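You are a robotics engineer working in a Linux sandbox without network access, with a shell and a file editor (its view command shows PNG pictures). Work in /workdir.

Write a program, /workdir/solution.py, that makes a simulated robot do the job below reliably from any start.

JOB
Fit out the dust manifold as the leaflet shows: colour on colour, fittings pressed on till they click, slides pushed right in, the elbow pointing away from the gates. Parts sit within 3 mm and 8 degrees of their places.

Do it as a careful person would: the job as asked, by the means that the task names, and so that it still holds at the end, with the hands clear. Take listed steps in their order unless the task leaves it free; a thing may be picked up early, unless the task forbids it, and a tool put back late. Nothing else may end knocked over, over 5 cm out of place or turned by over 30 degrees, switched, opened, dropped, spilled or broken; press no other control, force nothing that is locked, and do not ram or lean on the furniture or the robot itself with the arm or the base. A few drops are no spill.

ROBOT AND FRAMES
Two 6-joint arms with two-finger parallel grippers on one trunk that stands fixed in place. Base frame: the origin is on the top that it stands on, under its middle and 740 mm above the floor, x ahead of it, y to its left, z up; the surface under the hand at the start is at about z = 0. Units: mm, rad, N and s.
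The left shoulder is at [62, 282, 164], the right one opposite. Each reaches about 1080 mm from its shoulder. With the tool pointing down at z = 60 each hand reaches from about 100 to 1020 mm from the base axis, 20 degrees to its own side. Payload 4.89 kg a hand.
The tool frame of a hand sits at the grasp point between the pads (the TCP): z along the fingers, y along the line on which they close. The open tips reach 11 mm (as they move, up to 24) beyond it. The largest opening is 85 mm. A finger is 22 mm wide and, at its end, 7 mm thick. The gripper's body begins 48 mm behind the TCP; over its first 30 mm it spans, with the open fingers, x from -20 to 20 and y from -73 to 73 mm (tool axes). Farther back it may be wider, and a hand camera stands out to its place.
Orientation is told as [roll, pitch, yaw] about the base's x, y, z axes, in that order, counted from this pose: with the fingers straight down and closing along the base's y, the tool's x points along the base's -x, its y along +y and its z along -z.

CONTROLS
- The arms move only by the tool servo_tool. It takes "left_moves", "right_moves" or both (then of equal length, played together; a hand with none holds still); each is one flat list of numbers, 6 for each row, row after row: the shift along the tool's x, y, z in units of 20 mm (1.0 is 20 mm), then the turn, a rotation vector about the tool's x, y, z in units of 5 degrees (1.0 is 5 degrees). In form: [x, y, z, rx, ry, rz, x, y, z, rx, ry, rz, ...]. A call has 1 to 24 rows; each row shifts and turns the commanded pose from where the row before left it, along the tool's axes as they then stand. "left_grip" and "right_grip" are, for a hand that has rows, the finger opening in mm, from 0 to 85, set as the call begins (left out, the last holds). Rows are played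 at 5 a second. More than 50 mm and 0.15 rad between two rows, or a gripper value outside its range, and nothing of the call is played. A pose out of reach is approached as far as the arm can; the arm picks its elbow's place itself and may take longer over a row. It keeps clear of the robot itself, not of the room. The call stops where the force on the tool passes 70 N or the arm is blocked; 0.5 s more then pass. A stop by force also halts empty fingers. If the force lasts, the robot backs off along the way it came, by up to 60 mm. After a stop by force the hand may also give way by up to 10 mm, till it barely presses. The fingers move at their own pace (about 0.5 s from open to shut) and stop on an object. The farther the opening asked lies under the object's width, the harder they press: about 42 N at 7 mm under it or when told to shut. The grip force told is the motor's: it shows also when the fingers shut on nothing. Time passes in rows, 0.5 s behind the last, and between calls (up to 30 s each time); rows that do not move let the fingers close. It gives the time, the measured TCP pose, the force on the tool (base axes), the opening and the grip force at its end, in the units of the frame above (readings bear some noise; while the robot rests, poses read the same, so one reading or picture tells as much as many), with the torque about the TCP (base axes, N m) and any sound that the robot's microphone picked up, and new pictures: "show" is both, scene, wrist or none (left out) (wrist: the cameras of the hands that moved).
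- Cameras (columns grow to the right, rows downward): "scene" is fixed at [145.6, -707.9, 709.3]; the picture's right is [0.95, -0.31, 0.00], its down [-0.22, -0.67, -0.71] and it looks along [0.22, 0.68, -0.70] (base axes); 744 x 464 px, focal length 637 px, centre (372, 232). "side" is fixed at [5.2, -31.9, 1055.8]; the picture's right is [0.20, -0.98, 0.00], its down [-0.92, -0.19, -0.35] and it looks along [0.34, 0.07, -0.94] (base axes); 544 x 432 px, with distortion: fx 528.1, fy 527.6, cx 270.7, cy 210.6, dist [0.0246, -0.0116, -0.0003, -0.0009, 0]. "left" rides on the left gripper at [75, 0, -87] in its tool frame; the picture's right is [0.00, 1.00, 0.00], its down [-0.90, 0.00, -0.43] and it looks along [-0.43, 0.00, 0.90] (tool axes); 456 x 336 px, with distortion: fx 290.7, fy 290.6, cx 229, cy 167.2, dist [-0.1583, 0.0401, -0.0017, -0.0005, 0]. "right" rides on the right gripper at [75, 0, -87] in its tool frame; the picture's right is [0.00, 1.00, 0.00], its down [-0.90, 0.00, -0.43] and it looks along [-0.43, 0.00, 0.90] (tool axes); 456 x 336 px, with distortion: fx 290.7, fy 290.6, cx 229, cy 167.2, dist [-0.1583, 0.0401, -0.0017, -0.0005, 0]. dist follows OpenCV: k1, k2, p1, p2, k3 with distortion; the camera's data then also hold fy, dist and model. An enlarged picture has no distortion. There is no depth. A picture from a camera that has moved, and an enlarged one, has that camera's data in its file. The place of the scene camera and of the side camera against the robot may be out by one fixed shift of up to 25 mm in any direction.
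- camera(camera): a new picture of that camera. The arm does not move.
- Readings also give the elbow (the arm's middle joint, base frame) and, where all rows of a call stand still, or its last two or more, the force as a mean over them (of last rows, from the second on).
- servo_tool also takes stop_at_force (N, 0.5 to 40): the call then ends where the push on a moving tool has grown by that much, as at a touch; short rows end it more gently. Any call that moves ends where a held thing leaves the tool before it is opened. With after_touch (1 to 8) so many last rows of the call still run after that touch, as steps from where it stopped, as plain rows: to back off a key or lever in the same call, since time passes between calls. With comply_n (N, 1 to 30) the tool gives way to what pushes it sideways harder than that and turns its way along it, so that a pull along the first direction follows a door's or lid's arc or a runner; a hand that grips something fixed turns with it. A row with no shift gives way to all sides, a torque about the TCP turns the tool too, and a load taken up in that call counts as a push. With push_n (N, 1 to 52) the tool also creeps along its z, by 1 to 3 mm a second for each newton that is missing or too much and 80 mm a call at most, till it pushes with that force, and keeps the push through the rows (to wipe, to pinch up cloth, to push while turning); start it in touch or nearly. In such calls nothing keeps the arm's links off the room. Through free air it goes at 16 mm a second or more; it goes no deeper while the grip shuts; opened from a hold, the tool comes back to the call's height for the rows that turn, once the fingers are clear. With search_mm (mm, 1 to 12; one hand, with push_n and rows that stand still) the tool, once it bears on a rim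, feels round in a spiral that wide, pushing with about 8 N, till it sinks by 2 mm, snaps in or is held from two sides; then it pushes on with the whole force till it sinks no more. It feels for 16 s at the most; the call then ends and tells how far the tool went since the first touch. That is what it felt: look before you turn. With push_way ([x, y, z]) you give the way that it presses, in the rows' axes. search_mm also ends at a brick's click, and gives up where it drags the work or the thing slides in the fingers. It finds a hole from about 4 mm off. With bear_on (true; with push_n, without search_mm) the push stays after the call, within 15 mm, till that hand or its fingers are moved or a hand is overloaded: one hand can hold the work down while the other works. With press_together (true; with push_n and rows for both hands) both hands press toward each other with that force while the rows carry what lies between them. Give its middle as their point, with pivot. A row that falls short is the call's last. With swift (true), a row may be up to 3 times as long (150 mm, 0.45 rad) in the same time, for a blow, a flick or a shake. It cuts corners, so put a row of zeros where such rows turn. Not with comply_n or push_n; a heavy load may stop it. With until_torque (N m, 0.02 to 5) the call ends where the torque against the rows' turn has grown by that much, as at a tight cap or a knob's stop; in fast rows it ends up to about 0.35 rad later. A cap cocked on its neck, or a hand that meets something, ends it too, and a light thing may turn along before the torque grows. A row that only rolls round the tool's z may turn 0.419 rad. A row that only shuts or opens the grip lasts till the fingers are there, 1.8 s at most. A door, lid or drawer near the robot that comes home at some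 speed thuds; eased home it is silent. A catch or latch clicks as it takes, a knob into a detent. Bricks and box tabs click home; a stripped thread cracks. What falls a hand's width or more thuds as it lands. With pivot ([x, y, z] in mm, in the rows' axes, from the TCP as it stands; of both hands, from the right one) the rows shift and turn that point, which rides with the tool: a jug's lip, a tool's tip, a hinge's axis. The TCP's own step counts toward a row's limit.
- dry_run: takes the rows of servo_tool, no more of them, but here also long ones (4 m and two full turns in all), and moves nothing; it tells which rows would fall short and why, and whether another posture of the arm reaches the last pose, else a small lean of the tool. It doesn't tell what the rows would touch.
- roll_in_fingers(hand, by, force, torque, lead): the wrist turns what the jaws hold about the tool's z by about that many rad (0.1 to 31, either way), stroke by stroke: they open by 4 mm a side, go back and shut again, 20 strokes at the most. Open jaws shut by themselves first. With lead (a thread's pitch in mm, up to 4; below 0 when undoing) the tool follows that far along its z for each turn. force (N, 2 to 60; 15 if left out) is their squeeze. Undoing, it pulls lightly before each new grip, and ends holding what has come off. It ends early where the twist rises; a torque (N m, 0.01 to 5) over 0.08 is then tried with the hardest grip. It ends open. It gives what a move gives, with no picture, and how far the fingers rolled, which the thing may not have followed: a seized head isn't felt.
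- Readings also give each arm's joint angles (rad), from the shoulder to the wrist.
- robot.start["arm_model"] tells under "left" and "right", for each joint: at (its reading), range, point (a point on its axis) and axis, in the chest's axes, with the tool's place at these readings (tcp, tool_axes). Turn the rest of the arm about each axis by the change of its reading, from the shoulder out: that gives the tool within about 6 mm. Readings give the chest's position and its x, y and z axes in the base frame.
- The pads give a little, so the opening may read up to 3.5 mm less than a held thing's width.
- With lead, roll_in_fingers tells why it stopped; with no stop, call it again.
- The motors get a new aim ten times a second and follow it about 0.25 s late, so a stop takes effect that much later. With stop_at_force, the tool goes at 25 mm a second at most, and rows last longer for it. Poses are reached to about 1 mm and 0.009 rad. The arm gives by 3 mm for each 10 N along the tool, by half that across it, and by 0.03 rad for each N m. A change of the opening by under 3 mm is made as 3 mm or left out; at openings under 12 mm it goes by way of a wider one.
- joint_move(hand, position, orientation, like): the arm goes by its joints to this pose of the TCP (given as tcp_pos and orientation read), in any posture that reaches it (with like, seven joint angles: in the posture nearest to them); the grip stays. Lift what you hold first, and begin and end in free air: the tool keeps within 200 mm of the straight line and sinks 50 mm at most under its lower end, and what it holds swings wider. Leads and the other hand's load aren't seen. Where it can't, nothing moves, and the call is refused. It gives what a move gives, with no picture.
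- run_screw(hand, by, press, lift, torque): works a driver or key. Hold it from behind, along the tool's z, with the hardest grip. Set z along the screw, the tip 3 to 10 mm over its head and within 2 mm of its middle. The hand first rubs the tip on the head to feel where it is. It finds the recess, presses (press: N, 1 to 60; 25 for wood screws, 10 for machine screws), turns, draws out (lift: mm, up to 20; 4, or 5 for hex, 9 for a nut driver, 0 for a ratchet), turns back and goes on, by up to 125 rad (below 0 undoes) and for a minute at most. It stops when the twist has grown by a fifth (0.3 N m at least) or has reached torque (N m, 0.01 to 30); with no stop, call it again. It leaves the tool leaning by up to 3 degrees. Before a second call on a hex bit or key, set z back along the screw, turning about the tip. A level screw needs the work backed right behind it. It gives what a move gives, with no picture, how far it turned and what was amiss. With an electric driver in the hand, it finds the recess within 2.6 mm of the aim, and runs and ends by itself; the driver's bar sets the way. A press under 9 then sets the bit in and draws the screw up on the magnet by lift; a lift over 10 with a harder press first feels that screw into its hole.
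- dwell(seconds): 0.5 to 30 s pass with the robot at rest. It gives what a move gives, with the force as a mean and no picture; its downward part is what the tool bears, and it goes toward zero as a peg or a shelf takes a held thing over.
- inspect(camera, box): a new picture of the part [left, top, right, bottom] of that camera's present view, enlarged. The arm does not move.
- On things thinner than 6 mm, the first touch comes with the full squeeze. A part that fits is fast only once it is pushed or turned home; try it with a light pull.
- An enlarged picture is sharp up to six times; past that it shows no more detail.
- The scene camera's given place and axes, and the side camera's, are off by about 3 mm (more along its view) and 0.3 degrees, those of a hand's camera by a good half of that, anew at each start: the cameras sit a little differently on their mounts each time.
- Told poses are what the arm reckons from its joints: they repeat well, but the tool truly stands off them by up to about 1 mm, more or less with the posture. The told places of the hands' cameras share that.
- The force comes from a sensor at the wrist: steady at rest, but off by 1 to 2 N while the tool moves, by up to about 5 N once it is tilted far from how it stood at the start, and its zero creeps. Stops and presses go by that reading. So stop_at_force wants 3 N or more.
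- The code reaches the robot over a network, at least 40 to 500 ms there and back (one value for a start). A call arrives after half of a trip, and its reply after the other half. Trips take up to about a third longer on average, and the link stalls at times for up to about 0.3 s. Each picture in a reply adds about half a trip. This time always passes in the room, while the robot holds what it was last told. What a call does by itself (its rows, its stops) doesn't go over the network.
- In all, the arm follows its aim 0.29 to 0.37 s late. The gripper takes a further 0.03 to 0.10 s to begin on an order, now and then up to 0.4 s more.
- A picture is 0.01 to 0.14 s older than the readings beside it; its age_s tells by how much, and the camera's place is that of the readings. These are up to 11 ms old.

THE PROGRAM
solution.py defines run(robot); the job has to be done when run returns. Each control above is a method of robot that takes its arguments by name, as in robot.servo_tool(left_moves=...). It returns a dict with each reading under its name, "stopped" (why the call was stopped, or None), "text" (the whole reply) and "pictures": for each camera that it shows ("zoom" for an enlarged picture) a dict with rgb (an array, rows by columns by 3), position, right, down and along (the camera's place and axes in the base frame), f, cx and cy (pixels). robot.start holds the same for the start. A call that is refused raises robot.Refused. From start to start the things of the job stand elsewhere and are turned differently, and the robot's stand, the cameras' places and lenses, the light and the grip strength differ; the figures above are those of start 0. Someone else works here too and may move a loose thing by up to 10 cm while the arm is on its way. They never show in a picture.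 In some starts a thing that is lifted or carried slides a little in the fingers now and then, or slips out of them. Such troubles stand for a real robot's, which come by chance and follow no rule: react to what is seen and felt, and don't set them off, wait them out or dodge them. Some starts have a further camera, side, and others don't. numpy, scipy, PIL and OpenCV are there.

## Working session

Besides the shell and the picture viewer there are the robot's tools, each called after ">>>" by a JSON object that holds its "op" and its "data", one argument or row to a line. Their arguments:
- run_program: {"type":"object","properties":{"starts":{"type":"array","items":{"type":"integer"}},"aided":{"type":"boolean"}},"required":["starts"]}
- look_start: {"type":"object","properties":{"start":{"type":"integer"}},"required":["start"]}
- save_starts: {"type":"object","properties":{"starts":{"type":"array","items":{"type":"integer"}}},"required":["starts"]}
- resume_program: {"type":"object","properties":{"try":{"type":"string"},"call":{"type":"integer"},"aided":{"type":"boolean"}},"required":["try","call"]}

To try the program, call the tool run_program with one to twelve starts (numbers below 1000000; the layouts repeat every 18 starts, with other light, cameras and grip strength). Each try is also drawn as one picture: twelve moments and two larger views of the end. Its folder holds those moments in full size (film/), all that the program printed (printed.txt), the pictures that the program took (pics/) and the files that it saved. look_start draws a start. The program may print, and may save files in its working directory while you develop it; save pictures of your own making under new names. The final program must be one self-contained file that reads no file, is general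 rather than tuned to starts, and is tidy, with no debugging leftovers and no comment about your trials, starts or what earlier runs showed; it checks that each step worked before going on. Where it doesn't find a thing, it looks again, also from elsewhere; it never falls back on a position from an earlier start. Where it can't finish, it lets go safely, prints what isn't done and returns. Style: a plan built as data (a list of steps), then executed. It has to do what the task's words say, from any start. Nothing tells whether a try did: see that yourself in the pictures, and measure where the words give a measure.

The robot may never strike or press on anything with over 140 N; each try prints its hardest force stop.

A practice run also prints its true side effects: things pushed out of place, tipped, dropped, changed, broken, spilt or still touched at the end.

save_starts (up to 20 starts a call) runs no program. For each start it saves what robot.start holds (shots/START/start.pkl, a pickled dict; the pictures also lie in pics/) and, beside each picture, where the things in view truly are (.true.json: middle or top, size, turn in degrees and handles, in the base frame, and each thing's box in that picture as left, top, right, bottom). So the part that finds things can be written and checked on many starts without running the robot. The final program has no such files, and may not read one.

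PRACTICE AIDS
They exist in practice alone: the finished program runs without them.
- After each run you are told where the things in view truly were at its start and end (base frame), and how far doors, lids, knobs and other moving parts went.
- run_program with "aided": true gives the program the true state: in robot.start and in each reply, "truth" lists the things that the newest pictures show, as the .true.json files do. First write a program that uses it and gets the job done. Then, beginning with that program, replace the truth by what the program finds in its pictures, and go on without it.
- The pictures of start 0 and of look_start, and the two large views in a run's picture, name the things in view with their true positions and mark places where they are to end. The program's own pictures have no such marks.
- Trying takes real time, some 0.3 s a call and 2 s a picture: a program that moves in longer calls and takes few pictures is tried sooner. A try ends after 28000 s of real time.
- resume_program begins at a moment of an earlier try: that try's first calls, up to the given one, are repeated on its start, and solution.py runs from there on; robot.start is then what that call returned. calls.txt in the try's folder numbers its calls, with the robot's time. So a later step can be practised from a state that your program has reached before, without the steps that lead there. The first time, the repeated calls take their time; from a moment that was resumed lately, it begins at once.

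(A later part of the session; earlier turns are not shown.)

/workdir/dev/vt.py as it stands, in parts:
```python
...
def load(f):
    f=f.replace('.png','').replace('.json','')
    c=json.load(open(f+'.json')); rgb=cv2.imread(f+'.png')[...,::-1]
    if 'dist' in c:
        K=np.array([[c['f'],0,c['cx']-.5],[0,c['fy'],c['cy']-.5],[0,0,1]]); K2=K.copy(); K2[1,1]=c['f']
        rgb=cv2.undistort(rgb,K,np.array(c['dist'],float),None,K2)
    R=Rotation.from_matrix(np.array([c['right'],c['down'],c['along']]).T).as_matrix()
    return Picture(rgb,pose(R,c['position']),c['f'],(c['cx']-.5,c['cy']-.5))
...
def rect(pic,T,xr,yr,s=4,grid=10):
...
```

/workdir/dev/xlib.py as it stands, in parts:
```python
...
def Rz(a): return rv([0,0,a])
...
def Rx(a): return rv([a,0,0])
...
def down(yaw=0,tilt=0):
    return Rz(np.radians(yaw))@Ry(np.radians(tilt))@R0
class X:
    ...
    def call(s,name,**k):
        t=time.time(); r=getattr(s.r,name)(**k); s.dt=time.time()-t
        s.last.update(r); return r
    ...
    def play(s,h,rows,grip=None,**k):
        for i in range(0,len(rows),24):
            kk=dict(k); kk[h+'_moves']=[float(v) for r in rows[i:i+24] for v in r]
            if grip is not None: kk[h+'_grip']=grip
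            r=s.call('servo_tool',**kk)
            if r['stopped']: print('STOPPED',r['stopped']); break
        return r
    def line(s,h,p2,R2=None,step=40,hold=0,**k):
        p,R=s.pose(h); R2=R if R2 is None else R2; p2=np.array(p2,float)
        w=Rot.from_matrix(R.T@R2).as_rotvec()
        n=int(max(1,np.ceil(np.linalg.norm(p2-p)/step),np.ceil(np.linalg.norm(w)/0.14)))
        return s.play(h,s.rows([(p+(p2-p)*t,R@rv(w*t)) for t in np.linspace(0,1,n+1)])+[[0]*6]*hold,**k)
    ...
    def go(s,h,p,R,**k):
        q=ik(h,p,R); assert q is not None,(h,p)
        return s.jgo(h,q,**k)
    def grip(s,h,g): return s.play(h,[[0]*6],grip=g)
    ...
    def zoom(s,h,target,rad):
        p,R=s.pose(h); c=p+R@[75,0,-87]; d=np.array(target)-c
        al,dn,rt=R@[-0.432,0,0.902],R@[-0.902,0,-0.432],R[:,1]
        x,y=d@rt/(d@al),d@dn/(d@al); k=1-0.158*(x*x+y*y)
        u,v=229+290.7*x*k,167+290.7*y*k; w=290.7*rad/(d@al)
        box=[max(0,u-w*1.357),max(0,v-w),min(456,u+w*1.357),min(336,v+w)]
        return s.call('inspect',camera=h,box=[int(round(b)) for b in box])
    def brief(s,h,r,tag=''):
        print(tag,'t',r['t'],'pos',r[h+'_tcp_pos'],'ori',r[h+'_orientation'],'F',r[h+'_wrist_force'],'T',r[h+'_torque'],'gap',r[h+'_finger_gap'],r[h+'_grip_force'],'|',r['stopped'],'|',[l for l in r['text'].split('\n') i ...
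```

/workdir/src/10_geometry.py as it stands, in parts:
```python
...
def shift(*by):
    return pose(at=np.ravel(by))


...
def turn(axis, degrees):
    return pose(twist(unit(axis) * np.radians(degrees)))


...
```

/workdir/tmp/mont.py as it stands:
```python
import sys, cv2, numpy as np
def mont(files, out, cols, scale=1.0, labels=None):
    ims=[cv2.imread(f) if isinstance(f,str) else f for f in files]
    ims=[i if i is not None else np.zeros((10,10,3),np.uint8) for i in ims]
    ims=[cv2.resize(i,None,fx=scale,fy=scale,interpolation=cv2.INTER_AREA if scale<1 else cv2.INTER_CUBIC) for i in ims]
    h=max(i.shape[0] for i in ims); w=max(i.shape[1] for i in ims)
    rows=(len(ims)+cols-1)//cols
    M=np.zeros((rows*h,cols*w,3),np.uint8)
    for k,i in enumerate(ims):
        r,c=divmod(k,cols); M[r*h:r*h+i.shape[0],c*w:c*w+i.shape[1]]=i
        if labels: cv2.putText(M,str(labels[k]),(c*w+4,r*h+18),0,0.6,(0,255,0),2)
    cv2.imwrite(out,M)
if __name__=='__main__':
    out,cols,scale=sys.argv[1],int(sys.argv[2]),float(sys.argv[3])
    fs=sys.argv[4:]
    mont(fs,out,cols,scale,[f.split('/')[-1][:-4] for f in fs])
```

View /workdir/tmp/a.png

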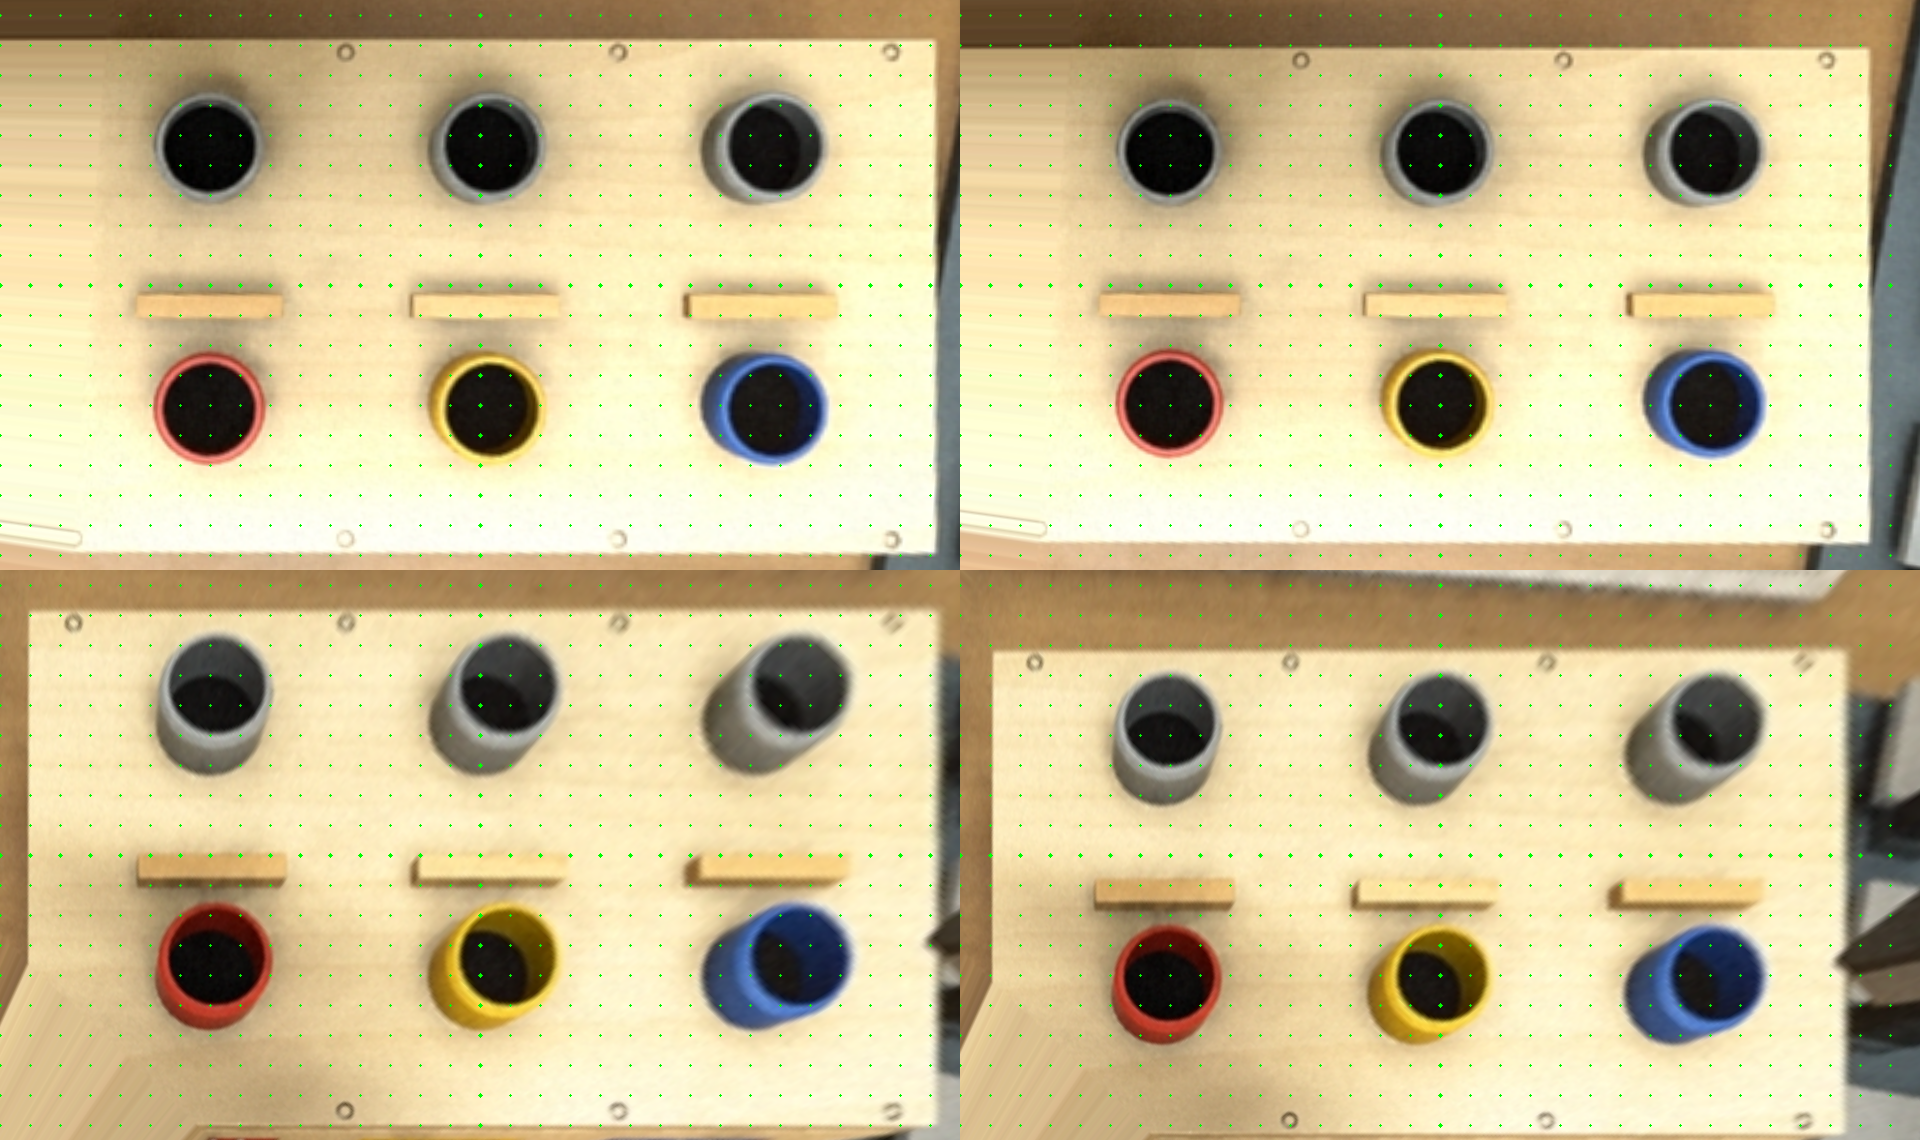

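```bash
cd /workdir; cat >> dev/xlib.py <<'E'
def aim(x,h,cam,target,right):
    al=np.array(target,float)-cam; al/=np.linalg.norm(al); rt=np.array(right,float); rt-=al*(al@rt); rt/=np.linalg.norm(rt); dn=np.cross(al,rt)
    R=np.stack([rt,dn,al],1)@np.array([[0,1,0],[-0.902,0,-0.432],[-0.432,0,0.902]])
    return x.go(h,np.array(cam)-R@[75,0,-87],R)
def tip(g): return np.interp(g,[0,26,44,60,85],[24.8,24.3,22.5,19.5,11])
E
cat > dev/e3.py <<'E'
import sys
def run(robot):
    sys.stdout=open('log.txt','w',buffering=1)
    x=X(robot)
    B=lambda a,b,z: np.array([261,-15,62.])+Rz(np.radians(-86.3))@[a,b,z]
    def pick(h,p,yaw,w):
        p=np.array(p,float)+[0,0,tip(w)]
        x.go(h,p+[0,0,130],down(yaw),grip=w+24); x.line(h,p+[0,0,30]); x.brief(h,x.line(h,p),'at'); x.brief(h,x.grip(h,w-10),'grip'); x.line(h,p+[0,0,150])
    def show(h,o,s,dz):
        C=np.array([300,-s*100,200.])
        x.go(h,C+[0,0,dz],down(0)); aim(x,o,C+[0,s*190,0],C,[s,0,0])
        x.zoom(o,C,42); x.call('camera',camera=h)
        x.go(h,C+[0,0,dz],down(s*90)); x.zoom(o,C,42)
        R=Rx(s*0.9)@down(s*90); x.go(h,C-R[:,2]*dz,R); x.zoom(o,C,42)
        x.go(h,C+[0,0,dz],down(0))
        x.go(o,[330,s*480,270],down(s*10))
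    def press(h,p,yaw,w):
        p=np.array(p)+[0,0,tip(w)]
        x.go(h,p+[0,0,70],down(yaw)); x.line(h,p+[0,0,22],down(yaw)); x.brief(h,x.line(h,p+[0,0,20],down(yaw)),'hover'); print('goal',p)
        x.call('inspect',camera=h,box=[129,170,329,320])
        x.brief(h,x.line(h,p-[0,0,3],down(yaw),step=5,stop_at_force=4),'touch')
        for n in (8,14,22,32,42):
            x.brief(h,x.play(h,[[0]*6]*5,push_n=n),f'push{n}')
        x.call('inspect',camera=h,box=[129,170,329,320])
        x.brief(h,x.grip(h,w+20),'open'); x.line(h,p+[0,0,110])
    x.line('left',[380,380,270]); x.line('right',[380,-300,250])
    pick('right',[263,-339,12],-45,44); show('right','left',1,25)
    press('right',B(90,48.5,3),-30,44)
    x.go('right',[330,-480,270],down(-10))
    pick('left',[285,225,9+12],-4,56); show('left','right',-1,15)
    press('left',B(-90,-36.5,12),3.7,56)
    pick('left',[371,342,9+28],0,36); show('left','right',-1,25)
    press('left',B(-90,-36.5,27+28),3.7,36)
    x.go('left',[330,480,270],down(10))
    c=np.array([361,-260,17.])+Rz(np.radians(-97))@[0,-19.5-12,4]
    pick('right',c,-7,28); show('right','left',1,15)
    x.call('camera',camera='scene')
E
cat dev/xlib.py dev/e3.py > solution.py
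```

```text
(no output)
```

>>> {"op": "run_program", "data": {
  "starts": [1]
}}

```text
start 1: the program ran to its end; ended at 187 s after 104 calls; force stops 0; side effects: duct slide2 is still touched; picture: runs/006_start1/film.png
truly, at the start (base frame, mm): manifold base middle [261.0, -15.0, 37.0], turned -86.0 degrees; gate slide middle [186.0, -238.0, 29.0], turned -97.0 degrees; gate slide middle [274.0, -249.0, 29.0], turned -97.0 degrees; gate slide middle [361.0, -260.0, 29.0], turned -97.0 degrees; red blast gate middle [285.0, 225.0, 29.0], turned -94.0 degrees; red hose cuff middle [371.0, 342.0, 34.0], turned 79.0 degrees; yellow blast gate middle [394.0, 215.0, 29.0], turned 102.0 degrees; yellow hose cuff middle [107.0, 285.0, 25.0], turned 20.0 degrees; blue blast gate middle [163.0, 212.0, 29.0], turned 41.0 degrees; blue hose cuff middle [279.0, 359.0, 34.0], turned -13.0 degrees; outlet elbow middle [358.0, -406.0, 27.0], turned -62.0 degrees; blanking cap middle [200.0, -306.0, 18.0], turned -108.0 degrees; blanking cap middle [263.0, -339.0, 18.0], turned -97.0 degrees; leaflet middle [542.0, -13.0, 133.0], turned -90.0 degrees; slide board middle [269.0, -294.0, 9.0], turned -97.0 degrees; gate board middle [288.0, 270.0, 5.0], turned -94.0 degrees
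truly, at the end (base frame, mm): manifold base middle [260.0, -16.0, 37.0], turned -86.0 degrees; gate slide middle [186.0, -238.0, 29.0], turned -97.0 degrees; gate slide middle [274.0, -249.0, 29.0], turned -97.0 degrees; gate slide middle [331.0, -99.0, 199.0], turned -90.0 degrees; red blast gate middle [219.0, 72.0, 82.0], turned -86.0 degrees; red hose cuff middle [219.0, 72.0, 114.0], turned 71.0 degrees; yellow blast gate middle [394.0, 215.0, 29.0], turned 102.0 degrees; yellow hose cuff middle [107.0, 285.0, 25.0], turned 20.0 degrees; blue blast gate middle [163.0, 212.0, 29.0], turned 41.0 degrees; blue hose cuff middle [279.0, 359.0, 34.0], turned -13.0 degrees; outlet elbow middle [358.0, -406.0, 27.0], turned -62.0 degrees; blanking cap middle [200.0, -306.0, 18.0], turned -108.0 degrees; blanking cap middle [263.0, -339.0, 18.0], turned -97.0 degrees; leaflet middle [542.0, -13.0, 133.0], turned -90.0 degrees; slide board middle [269.0, -294.0, 9.0], turned -97.0 degrees; gate board middle [288.0, 270.0, 5.0], turned -94.0 degrees
```

```bash
cd /workdir; d=$(ls -d runs/* | tail -1); echo $d; sed 's/"[a-z]* joints allow[^"]*"//' $d/log.txt | cut -c1-330; python3 tmp/mont.py tmp/a.png 6 0.72 $(ls $d/pics/*png | tail -n +5 | head -22)
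```

```text
runs/006_start1
at t 8.4 pos [263.5, -339.4, 58.1] ori [-0.007, -0.003, -0.787] F [0.1, 0.0, 0.3] T [-0.01, 0.02, 0.0] gap 68.0 0.1 | None | ["right hand out of reach, approached as far as the arm can: row 1 (row 1: the arm would meet the robot's body; short by 23.0 mm and 0.0 rad)", ]
grip t 9.7 pos [263.4, -339.4, 58.0] ori [-0.007, -0.003, -0.787] F [0.0, 0.1, 0.3] T [-0.02, 0.0, 0.0] gap 34.0 0.0 | None | []
hover t 36.7 pos [315.6, -101.3, 107.8] ori [0.0, -0.005, -0.525] F [0.1, -0.7, -0.1] T [0.09, 0.01, 0.0] gap 34.0 0.0 | None | []
goal [ 315.20681523 -101.68258869   87.5       ]
STOPPED stopped in row 5 (right hand): the force on the tool changed by as much as was asked; the commanded pose now lies on the row's line, as far along as the tool got
touch t 38.8 pos [316.1, -101.3, 96.5] ori [0.003, 0.007, -0.527] F [-0.2, -0.1, 1.3] T [-0.01, -0.01, 0.02] gap 34.0 0.0 | stopped in row 5 (right hand): the force on the tool changed by as much as was asked; the commanded pose now lies on the row's line, as far along as the tool got | [, "stopped in row 5 (right hand): the for
push8 t 40.7 pos [316.2, -101.1, 96.3] ori [0.002, 0.007, -0.527] F [-1.2, -0.6, 8.6] T [-0.1, 0.13, 0.0] gap 34.4 1.2 | None | []
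push14 t 42.6 pos [315.8, -101.8, 95.8] ori [-0.002, 0.007, -0.527] F [-2.3, -1.6, 12.1] T [-0.16, 0.17, -0.02] gap 34.9 1.5 | None | []
push22 t 44.5 pos [315.7, -101.9, 95.3] ori [-0.007, 0.005, -0.527] F [-4.9, -4.3, 23.3] T [-0.42, 0.4, -0.02] gap 35.9 5.7 | None | []
push32 t 47.4 pos [316.2, -102.0, 94.1] ori [-0.015, 0.001, -0.527] F [-4.7, -7.1, 32.2] T [-0.52, 0.32, -0.03] gap 36.8 14.1 | None | []
push42 t 49.9 pos [317.3, -100.1, 85.0] ori [0.021, 0.0, -0.527] F [2.2, 2.9, 17.0] T [0.23, -0.14, 0.03] gap 35.9 6.6 | None | []
open t 52.6 pos [317.4, -99.6, 86.0] ori [0.021, -0.005, -0.527] F [0.0, -0.2, 0.4] T [0.03, 0.0, 0.01] gap 63.6 0.0 | None | []
at t 62.3 pos [285.5, 224.7, 41.7] ori [0.0, 0.005, -0.066] F [0.5, -0.2, -0.1] T [0.03, 0.06, 0.02] gap 80.4 0.0 | None | []
grip t 63.6 pos [285.5, 224.7, 41.8] ori [0.0, 0.001, -0.068] F [0.8, -0.8, 0.4] T [0.11, 0.09, 0.02] gap 56.1 33.5 | None | []
hover t 90.1 pos [219.0, 72.6, 114.5] ori [-0.002, 0.002, 0.062] F [-0.3, -0.1, -0.2] T [0.02, -0.06, 0.03] gap 56.1 34.7 | None | []
goal [218.76817219  72.45697639  94.25      ]
STOPPED stopped in row 4 (left hand): the force on the tool changed by as much as was asked; the commanded pose now lies on the row's line, as far along as the tool got
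touch t 92.2 pos [218.6, 72.1, 103.6] ori [-0.002, 0.003, 0.071] F [0.3, -0.6, -1.2] T [-0.04, 0.08, -0.01] gap 56.1 33.5 | stopped in row 4 (left hand): the force on the tool changed by as much as was asked; the commanded pose now lies on the row's line, as far along as the tool got | [, "stopped in row 4 (left hand): the force
push8 t 94.1 pos [218.9, 71.8, 95.9] ori [0.002, 0.002, 0.072] F [-2.5, -0.8, 9.7] T [-0.11, 0.14, 0.02] gap 56.1 34.1 | None | []
push14 t 96.0 pos [219.1, 71.6, 95.9] ori [0.002, 0.002, 0.07] F [-3.2, -0.2, 13.5] T [-0.09, 0.15, 0.02] gap 56.1 33.9 | None | []
push22 t 97.9 pos [218.8, 71.3, 94.9] ori [0.002, 0.002, 0.07] F [-5.1, 2.1, 22.5] T [-0.03, 0.18, 0.01] gap 56.1 34.4 | None | [, 'heard: snap']
push32 t 99.8 pos [219.1, 71.5, 93.5] ori [0.002, 0.0, 0.07] F [-6.7, 3.4, 30.1] T [0.04, 0.11, 0.01] gap 56.1 34.8 | None | []
push42 t 101.8 pos [219.1, 71.4, 92.3] ori [0.009, -0.003, 0.07] F [-5.6, 2.1, 40.2] T [0.45, 0.15, 0.07] gap 55.6 35.7 | None | []
open t 104.3 pos [219.4, 71.4, 87.7] ori [0.003, -0.005, 0.07] F [0.3, -0.2, -0.2] T [0.02, 0.03, 0.03] gap 76.4 0.1 | None | []
at t 110.9 pos [371.1, 341.6, 59.9] ori [0.0, 0.002, 0.002] F [0.3, -0.4, 0.0] T [0.07, 0.05, 0.01] gap 60.5 0.0 | None | []
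grip t 112.2 pos [371.1, 341.8, 60.1] ori [0.0, 0.0, 0.001] F [0.8, -0.6, 0.5] T [0.08, 0.09, 0.02] gap 37.2 35.7 | None | []
hover t 139.0 pos [218.7, 72.1, 159.6] ori [-0.004, -0.003, 0.07] F [0.5, 0.4, -0.6] T [-0.05, 0.05, 0.02] gap 37.2 35.5 | None | []
goal [218.76817219  72.45697639 140.3       ]
STOPPED stopped in row 5 (left hand): the force on the tool changed by as much as was asked; the commanded pose now lies on the row's line, as far along as the tool got
touch t 141.2 pos [218.2, 71.9, 147.8] ori [-0.005, -0.005, 0.07] F [0.6, -0.3, -1.1] T [-0.06, 0.15, 0.0] gap 37.2 34.9 | stopped in row 5 (left hand): the force on the tool changed by as much as was asked; the commanded pose now lies on the row's line, as far along as the tool got | [, "stopped in row 5 (left hand): the force 
push8 t 143.0 pos [218.6, 72.0, 141.5] ori [-0.003, 0.005, 0.068] F [-0.8, -2.3, 5.5] T [-0.19, 0.21, 0.02] gap 37.2 35.2 | None | []
push14 t 144.9 pos [218.7, 71.9, 141.4] ori [-0.003, 0.005, 0.068] F [-2.1, -0.7, 13.5] T [-0.15, 0.23, 0.0] gap 37.2 36.0 | None | []
push22 t 146.9 pos [219.5, 71.9, 139.9] ori [-0.004, 0.002, 0.071] F [0.0, 0.2, 19.9] T [-0.1, 0.16, 0.08] gap 36.8 34.4 | None | []
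push32 t 148.8 pos [219.3, 71.7, 136.5] ori [-0.003, 0.0, 0.063] F [-2.6, 3.1, 32.0] T [0.12, 0.39, 0.0] gap 35.3 37.3 | None | [, 'heard: snap']
push42 t 150.7 pos [219.7, 71.6, 132.1] ori [-0.003, -0.002, 0.063] F [-5.1, 4.4, 42.4] T [0.2, 0.31, -0.02] gap 35.3 36.8 | None | []
open t 152.8 pos [219.6, 71.7, 132.1] ori [-0.003, -0.002, 0.063] F [0.5, -0.4, 0.1] T [0.06, 0.08, 0.03] gap 56.1 0.0 | None | []
at t 162.4 pos [329.5, -257.1, 44.6] ori [0.0, -0.002, -0.122] F [-0.1, -0.1, 0.4] T [0.01, -0.01, 0.01] gap 51.7 0.0 | None | []
grip t 163.9 pos [329.4, -256.9, 44.6] ori [0.002, -0.002, -0.122] F [-0.5, -0.1, 0.7] T [0.0, -0.07, 0.0] gap 27.9 33.8 | None | []
```

View /workdir/tmp/a.png

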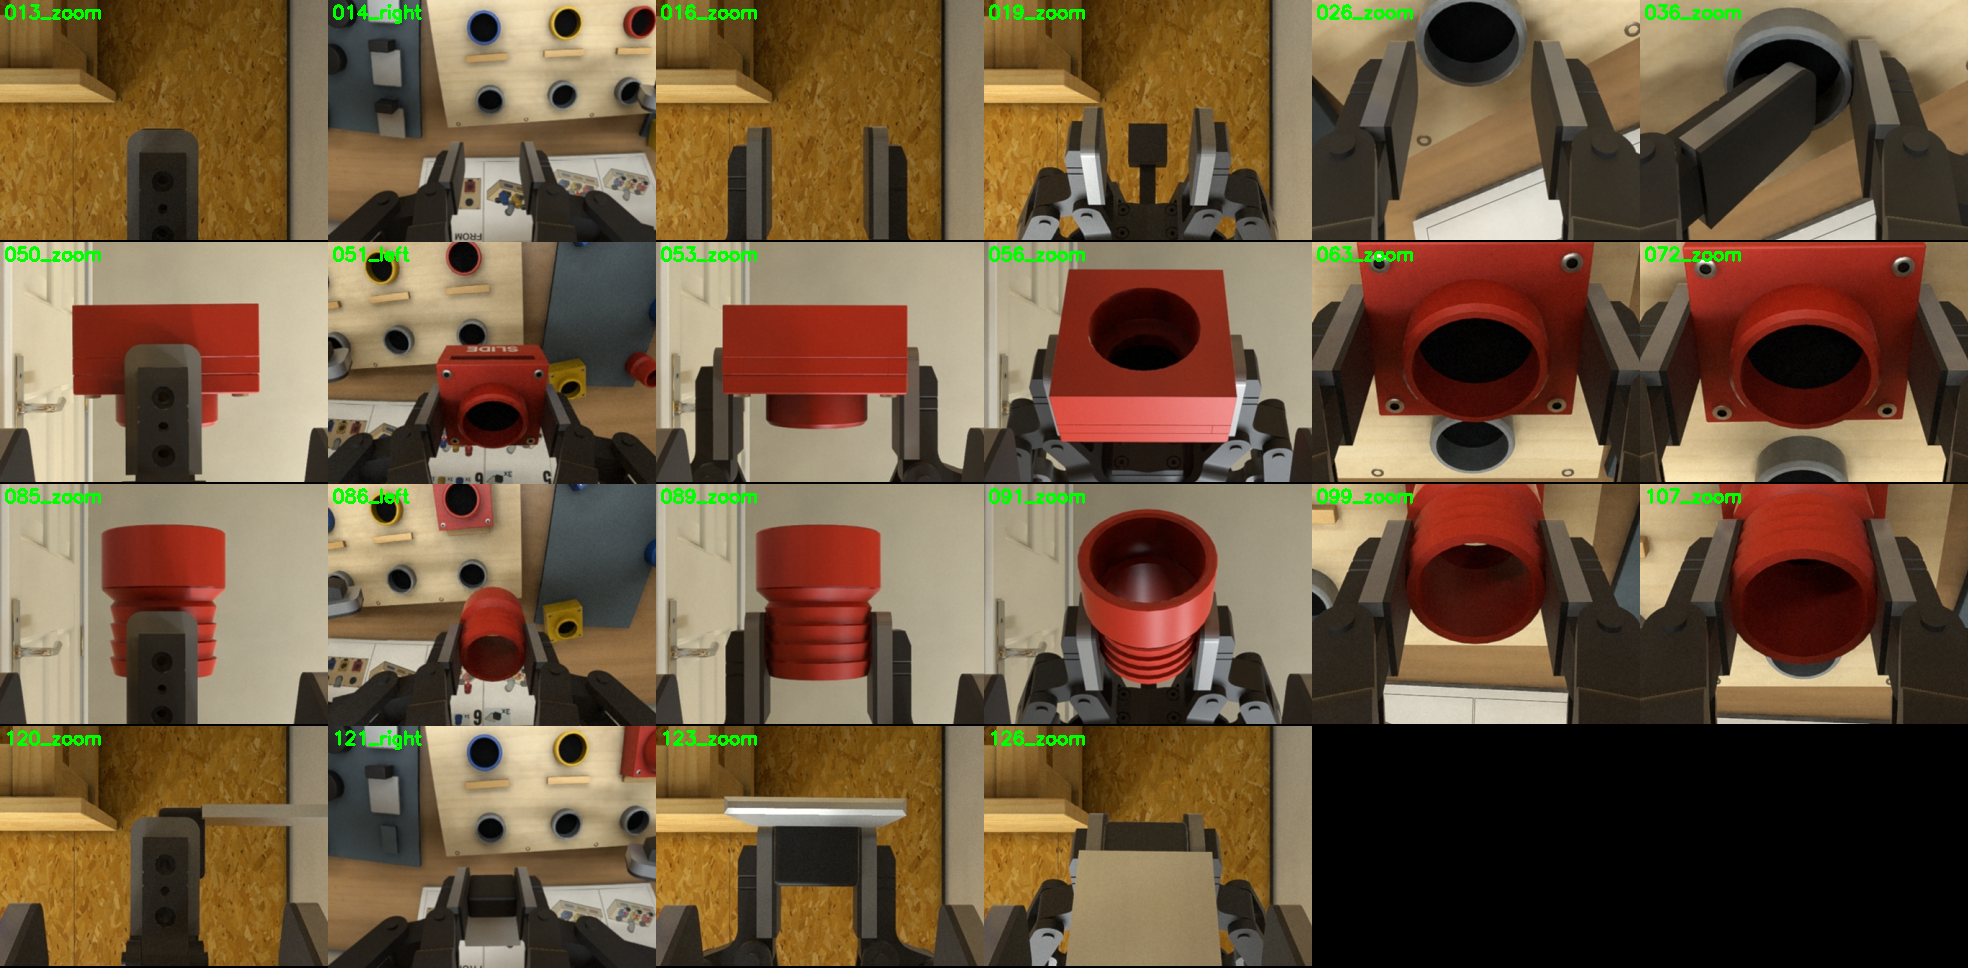

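```bash
cd /workdir/dev
cat > m3.py <<'E'
from vt import *
P=lambda n:load(glob.glob(f'/workdir/runs/006_start1/pics/{n:03d}*.png')[0])
V=lambda x,y,z:shift(x,y,z)@turn(X,90)
mont([rect(P(85),V(300,100,200),(-35,35),(-40,30),9,5),rect(P(53),V(300,72,200),(-35,35),(-40,30),9,5),rect(P(120),V(300,-100,200),(-25,45),(-30,25),9,5),rect(P(123),V(300,-100,200),(-35,35),(-30,25),9,5),
 rect(load('/workdir/runs/004_start1/pics/006_zoom.png'),shift(282.8,223.6,10.1)@turn(Z,-94.1)@V(0,-28,0),(-35,35),(-10,45),9,5),
 rect(load('/workdir/runs/004_start1/pics/046_zoom.png'),shift(358,-406,27),(-45,45),(-45,45),6.5,5)],'/workdir/tmp/a.png',3)
E
python3 m3.py
```

```text
(no output)
```

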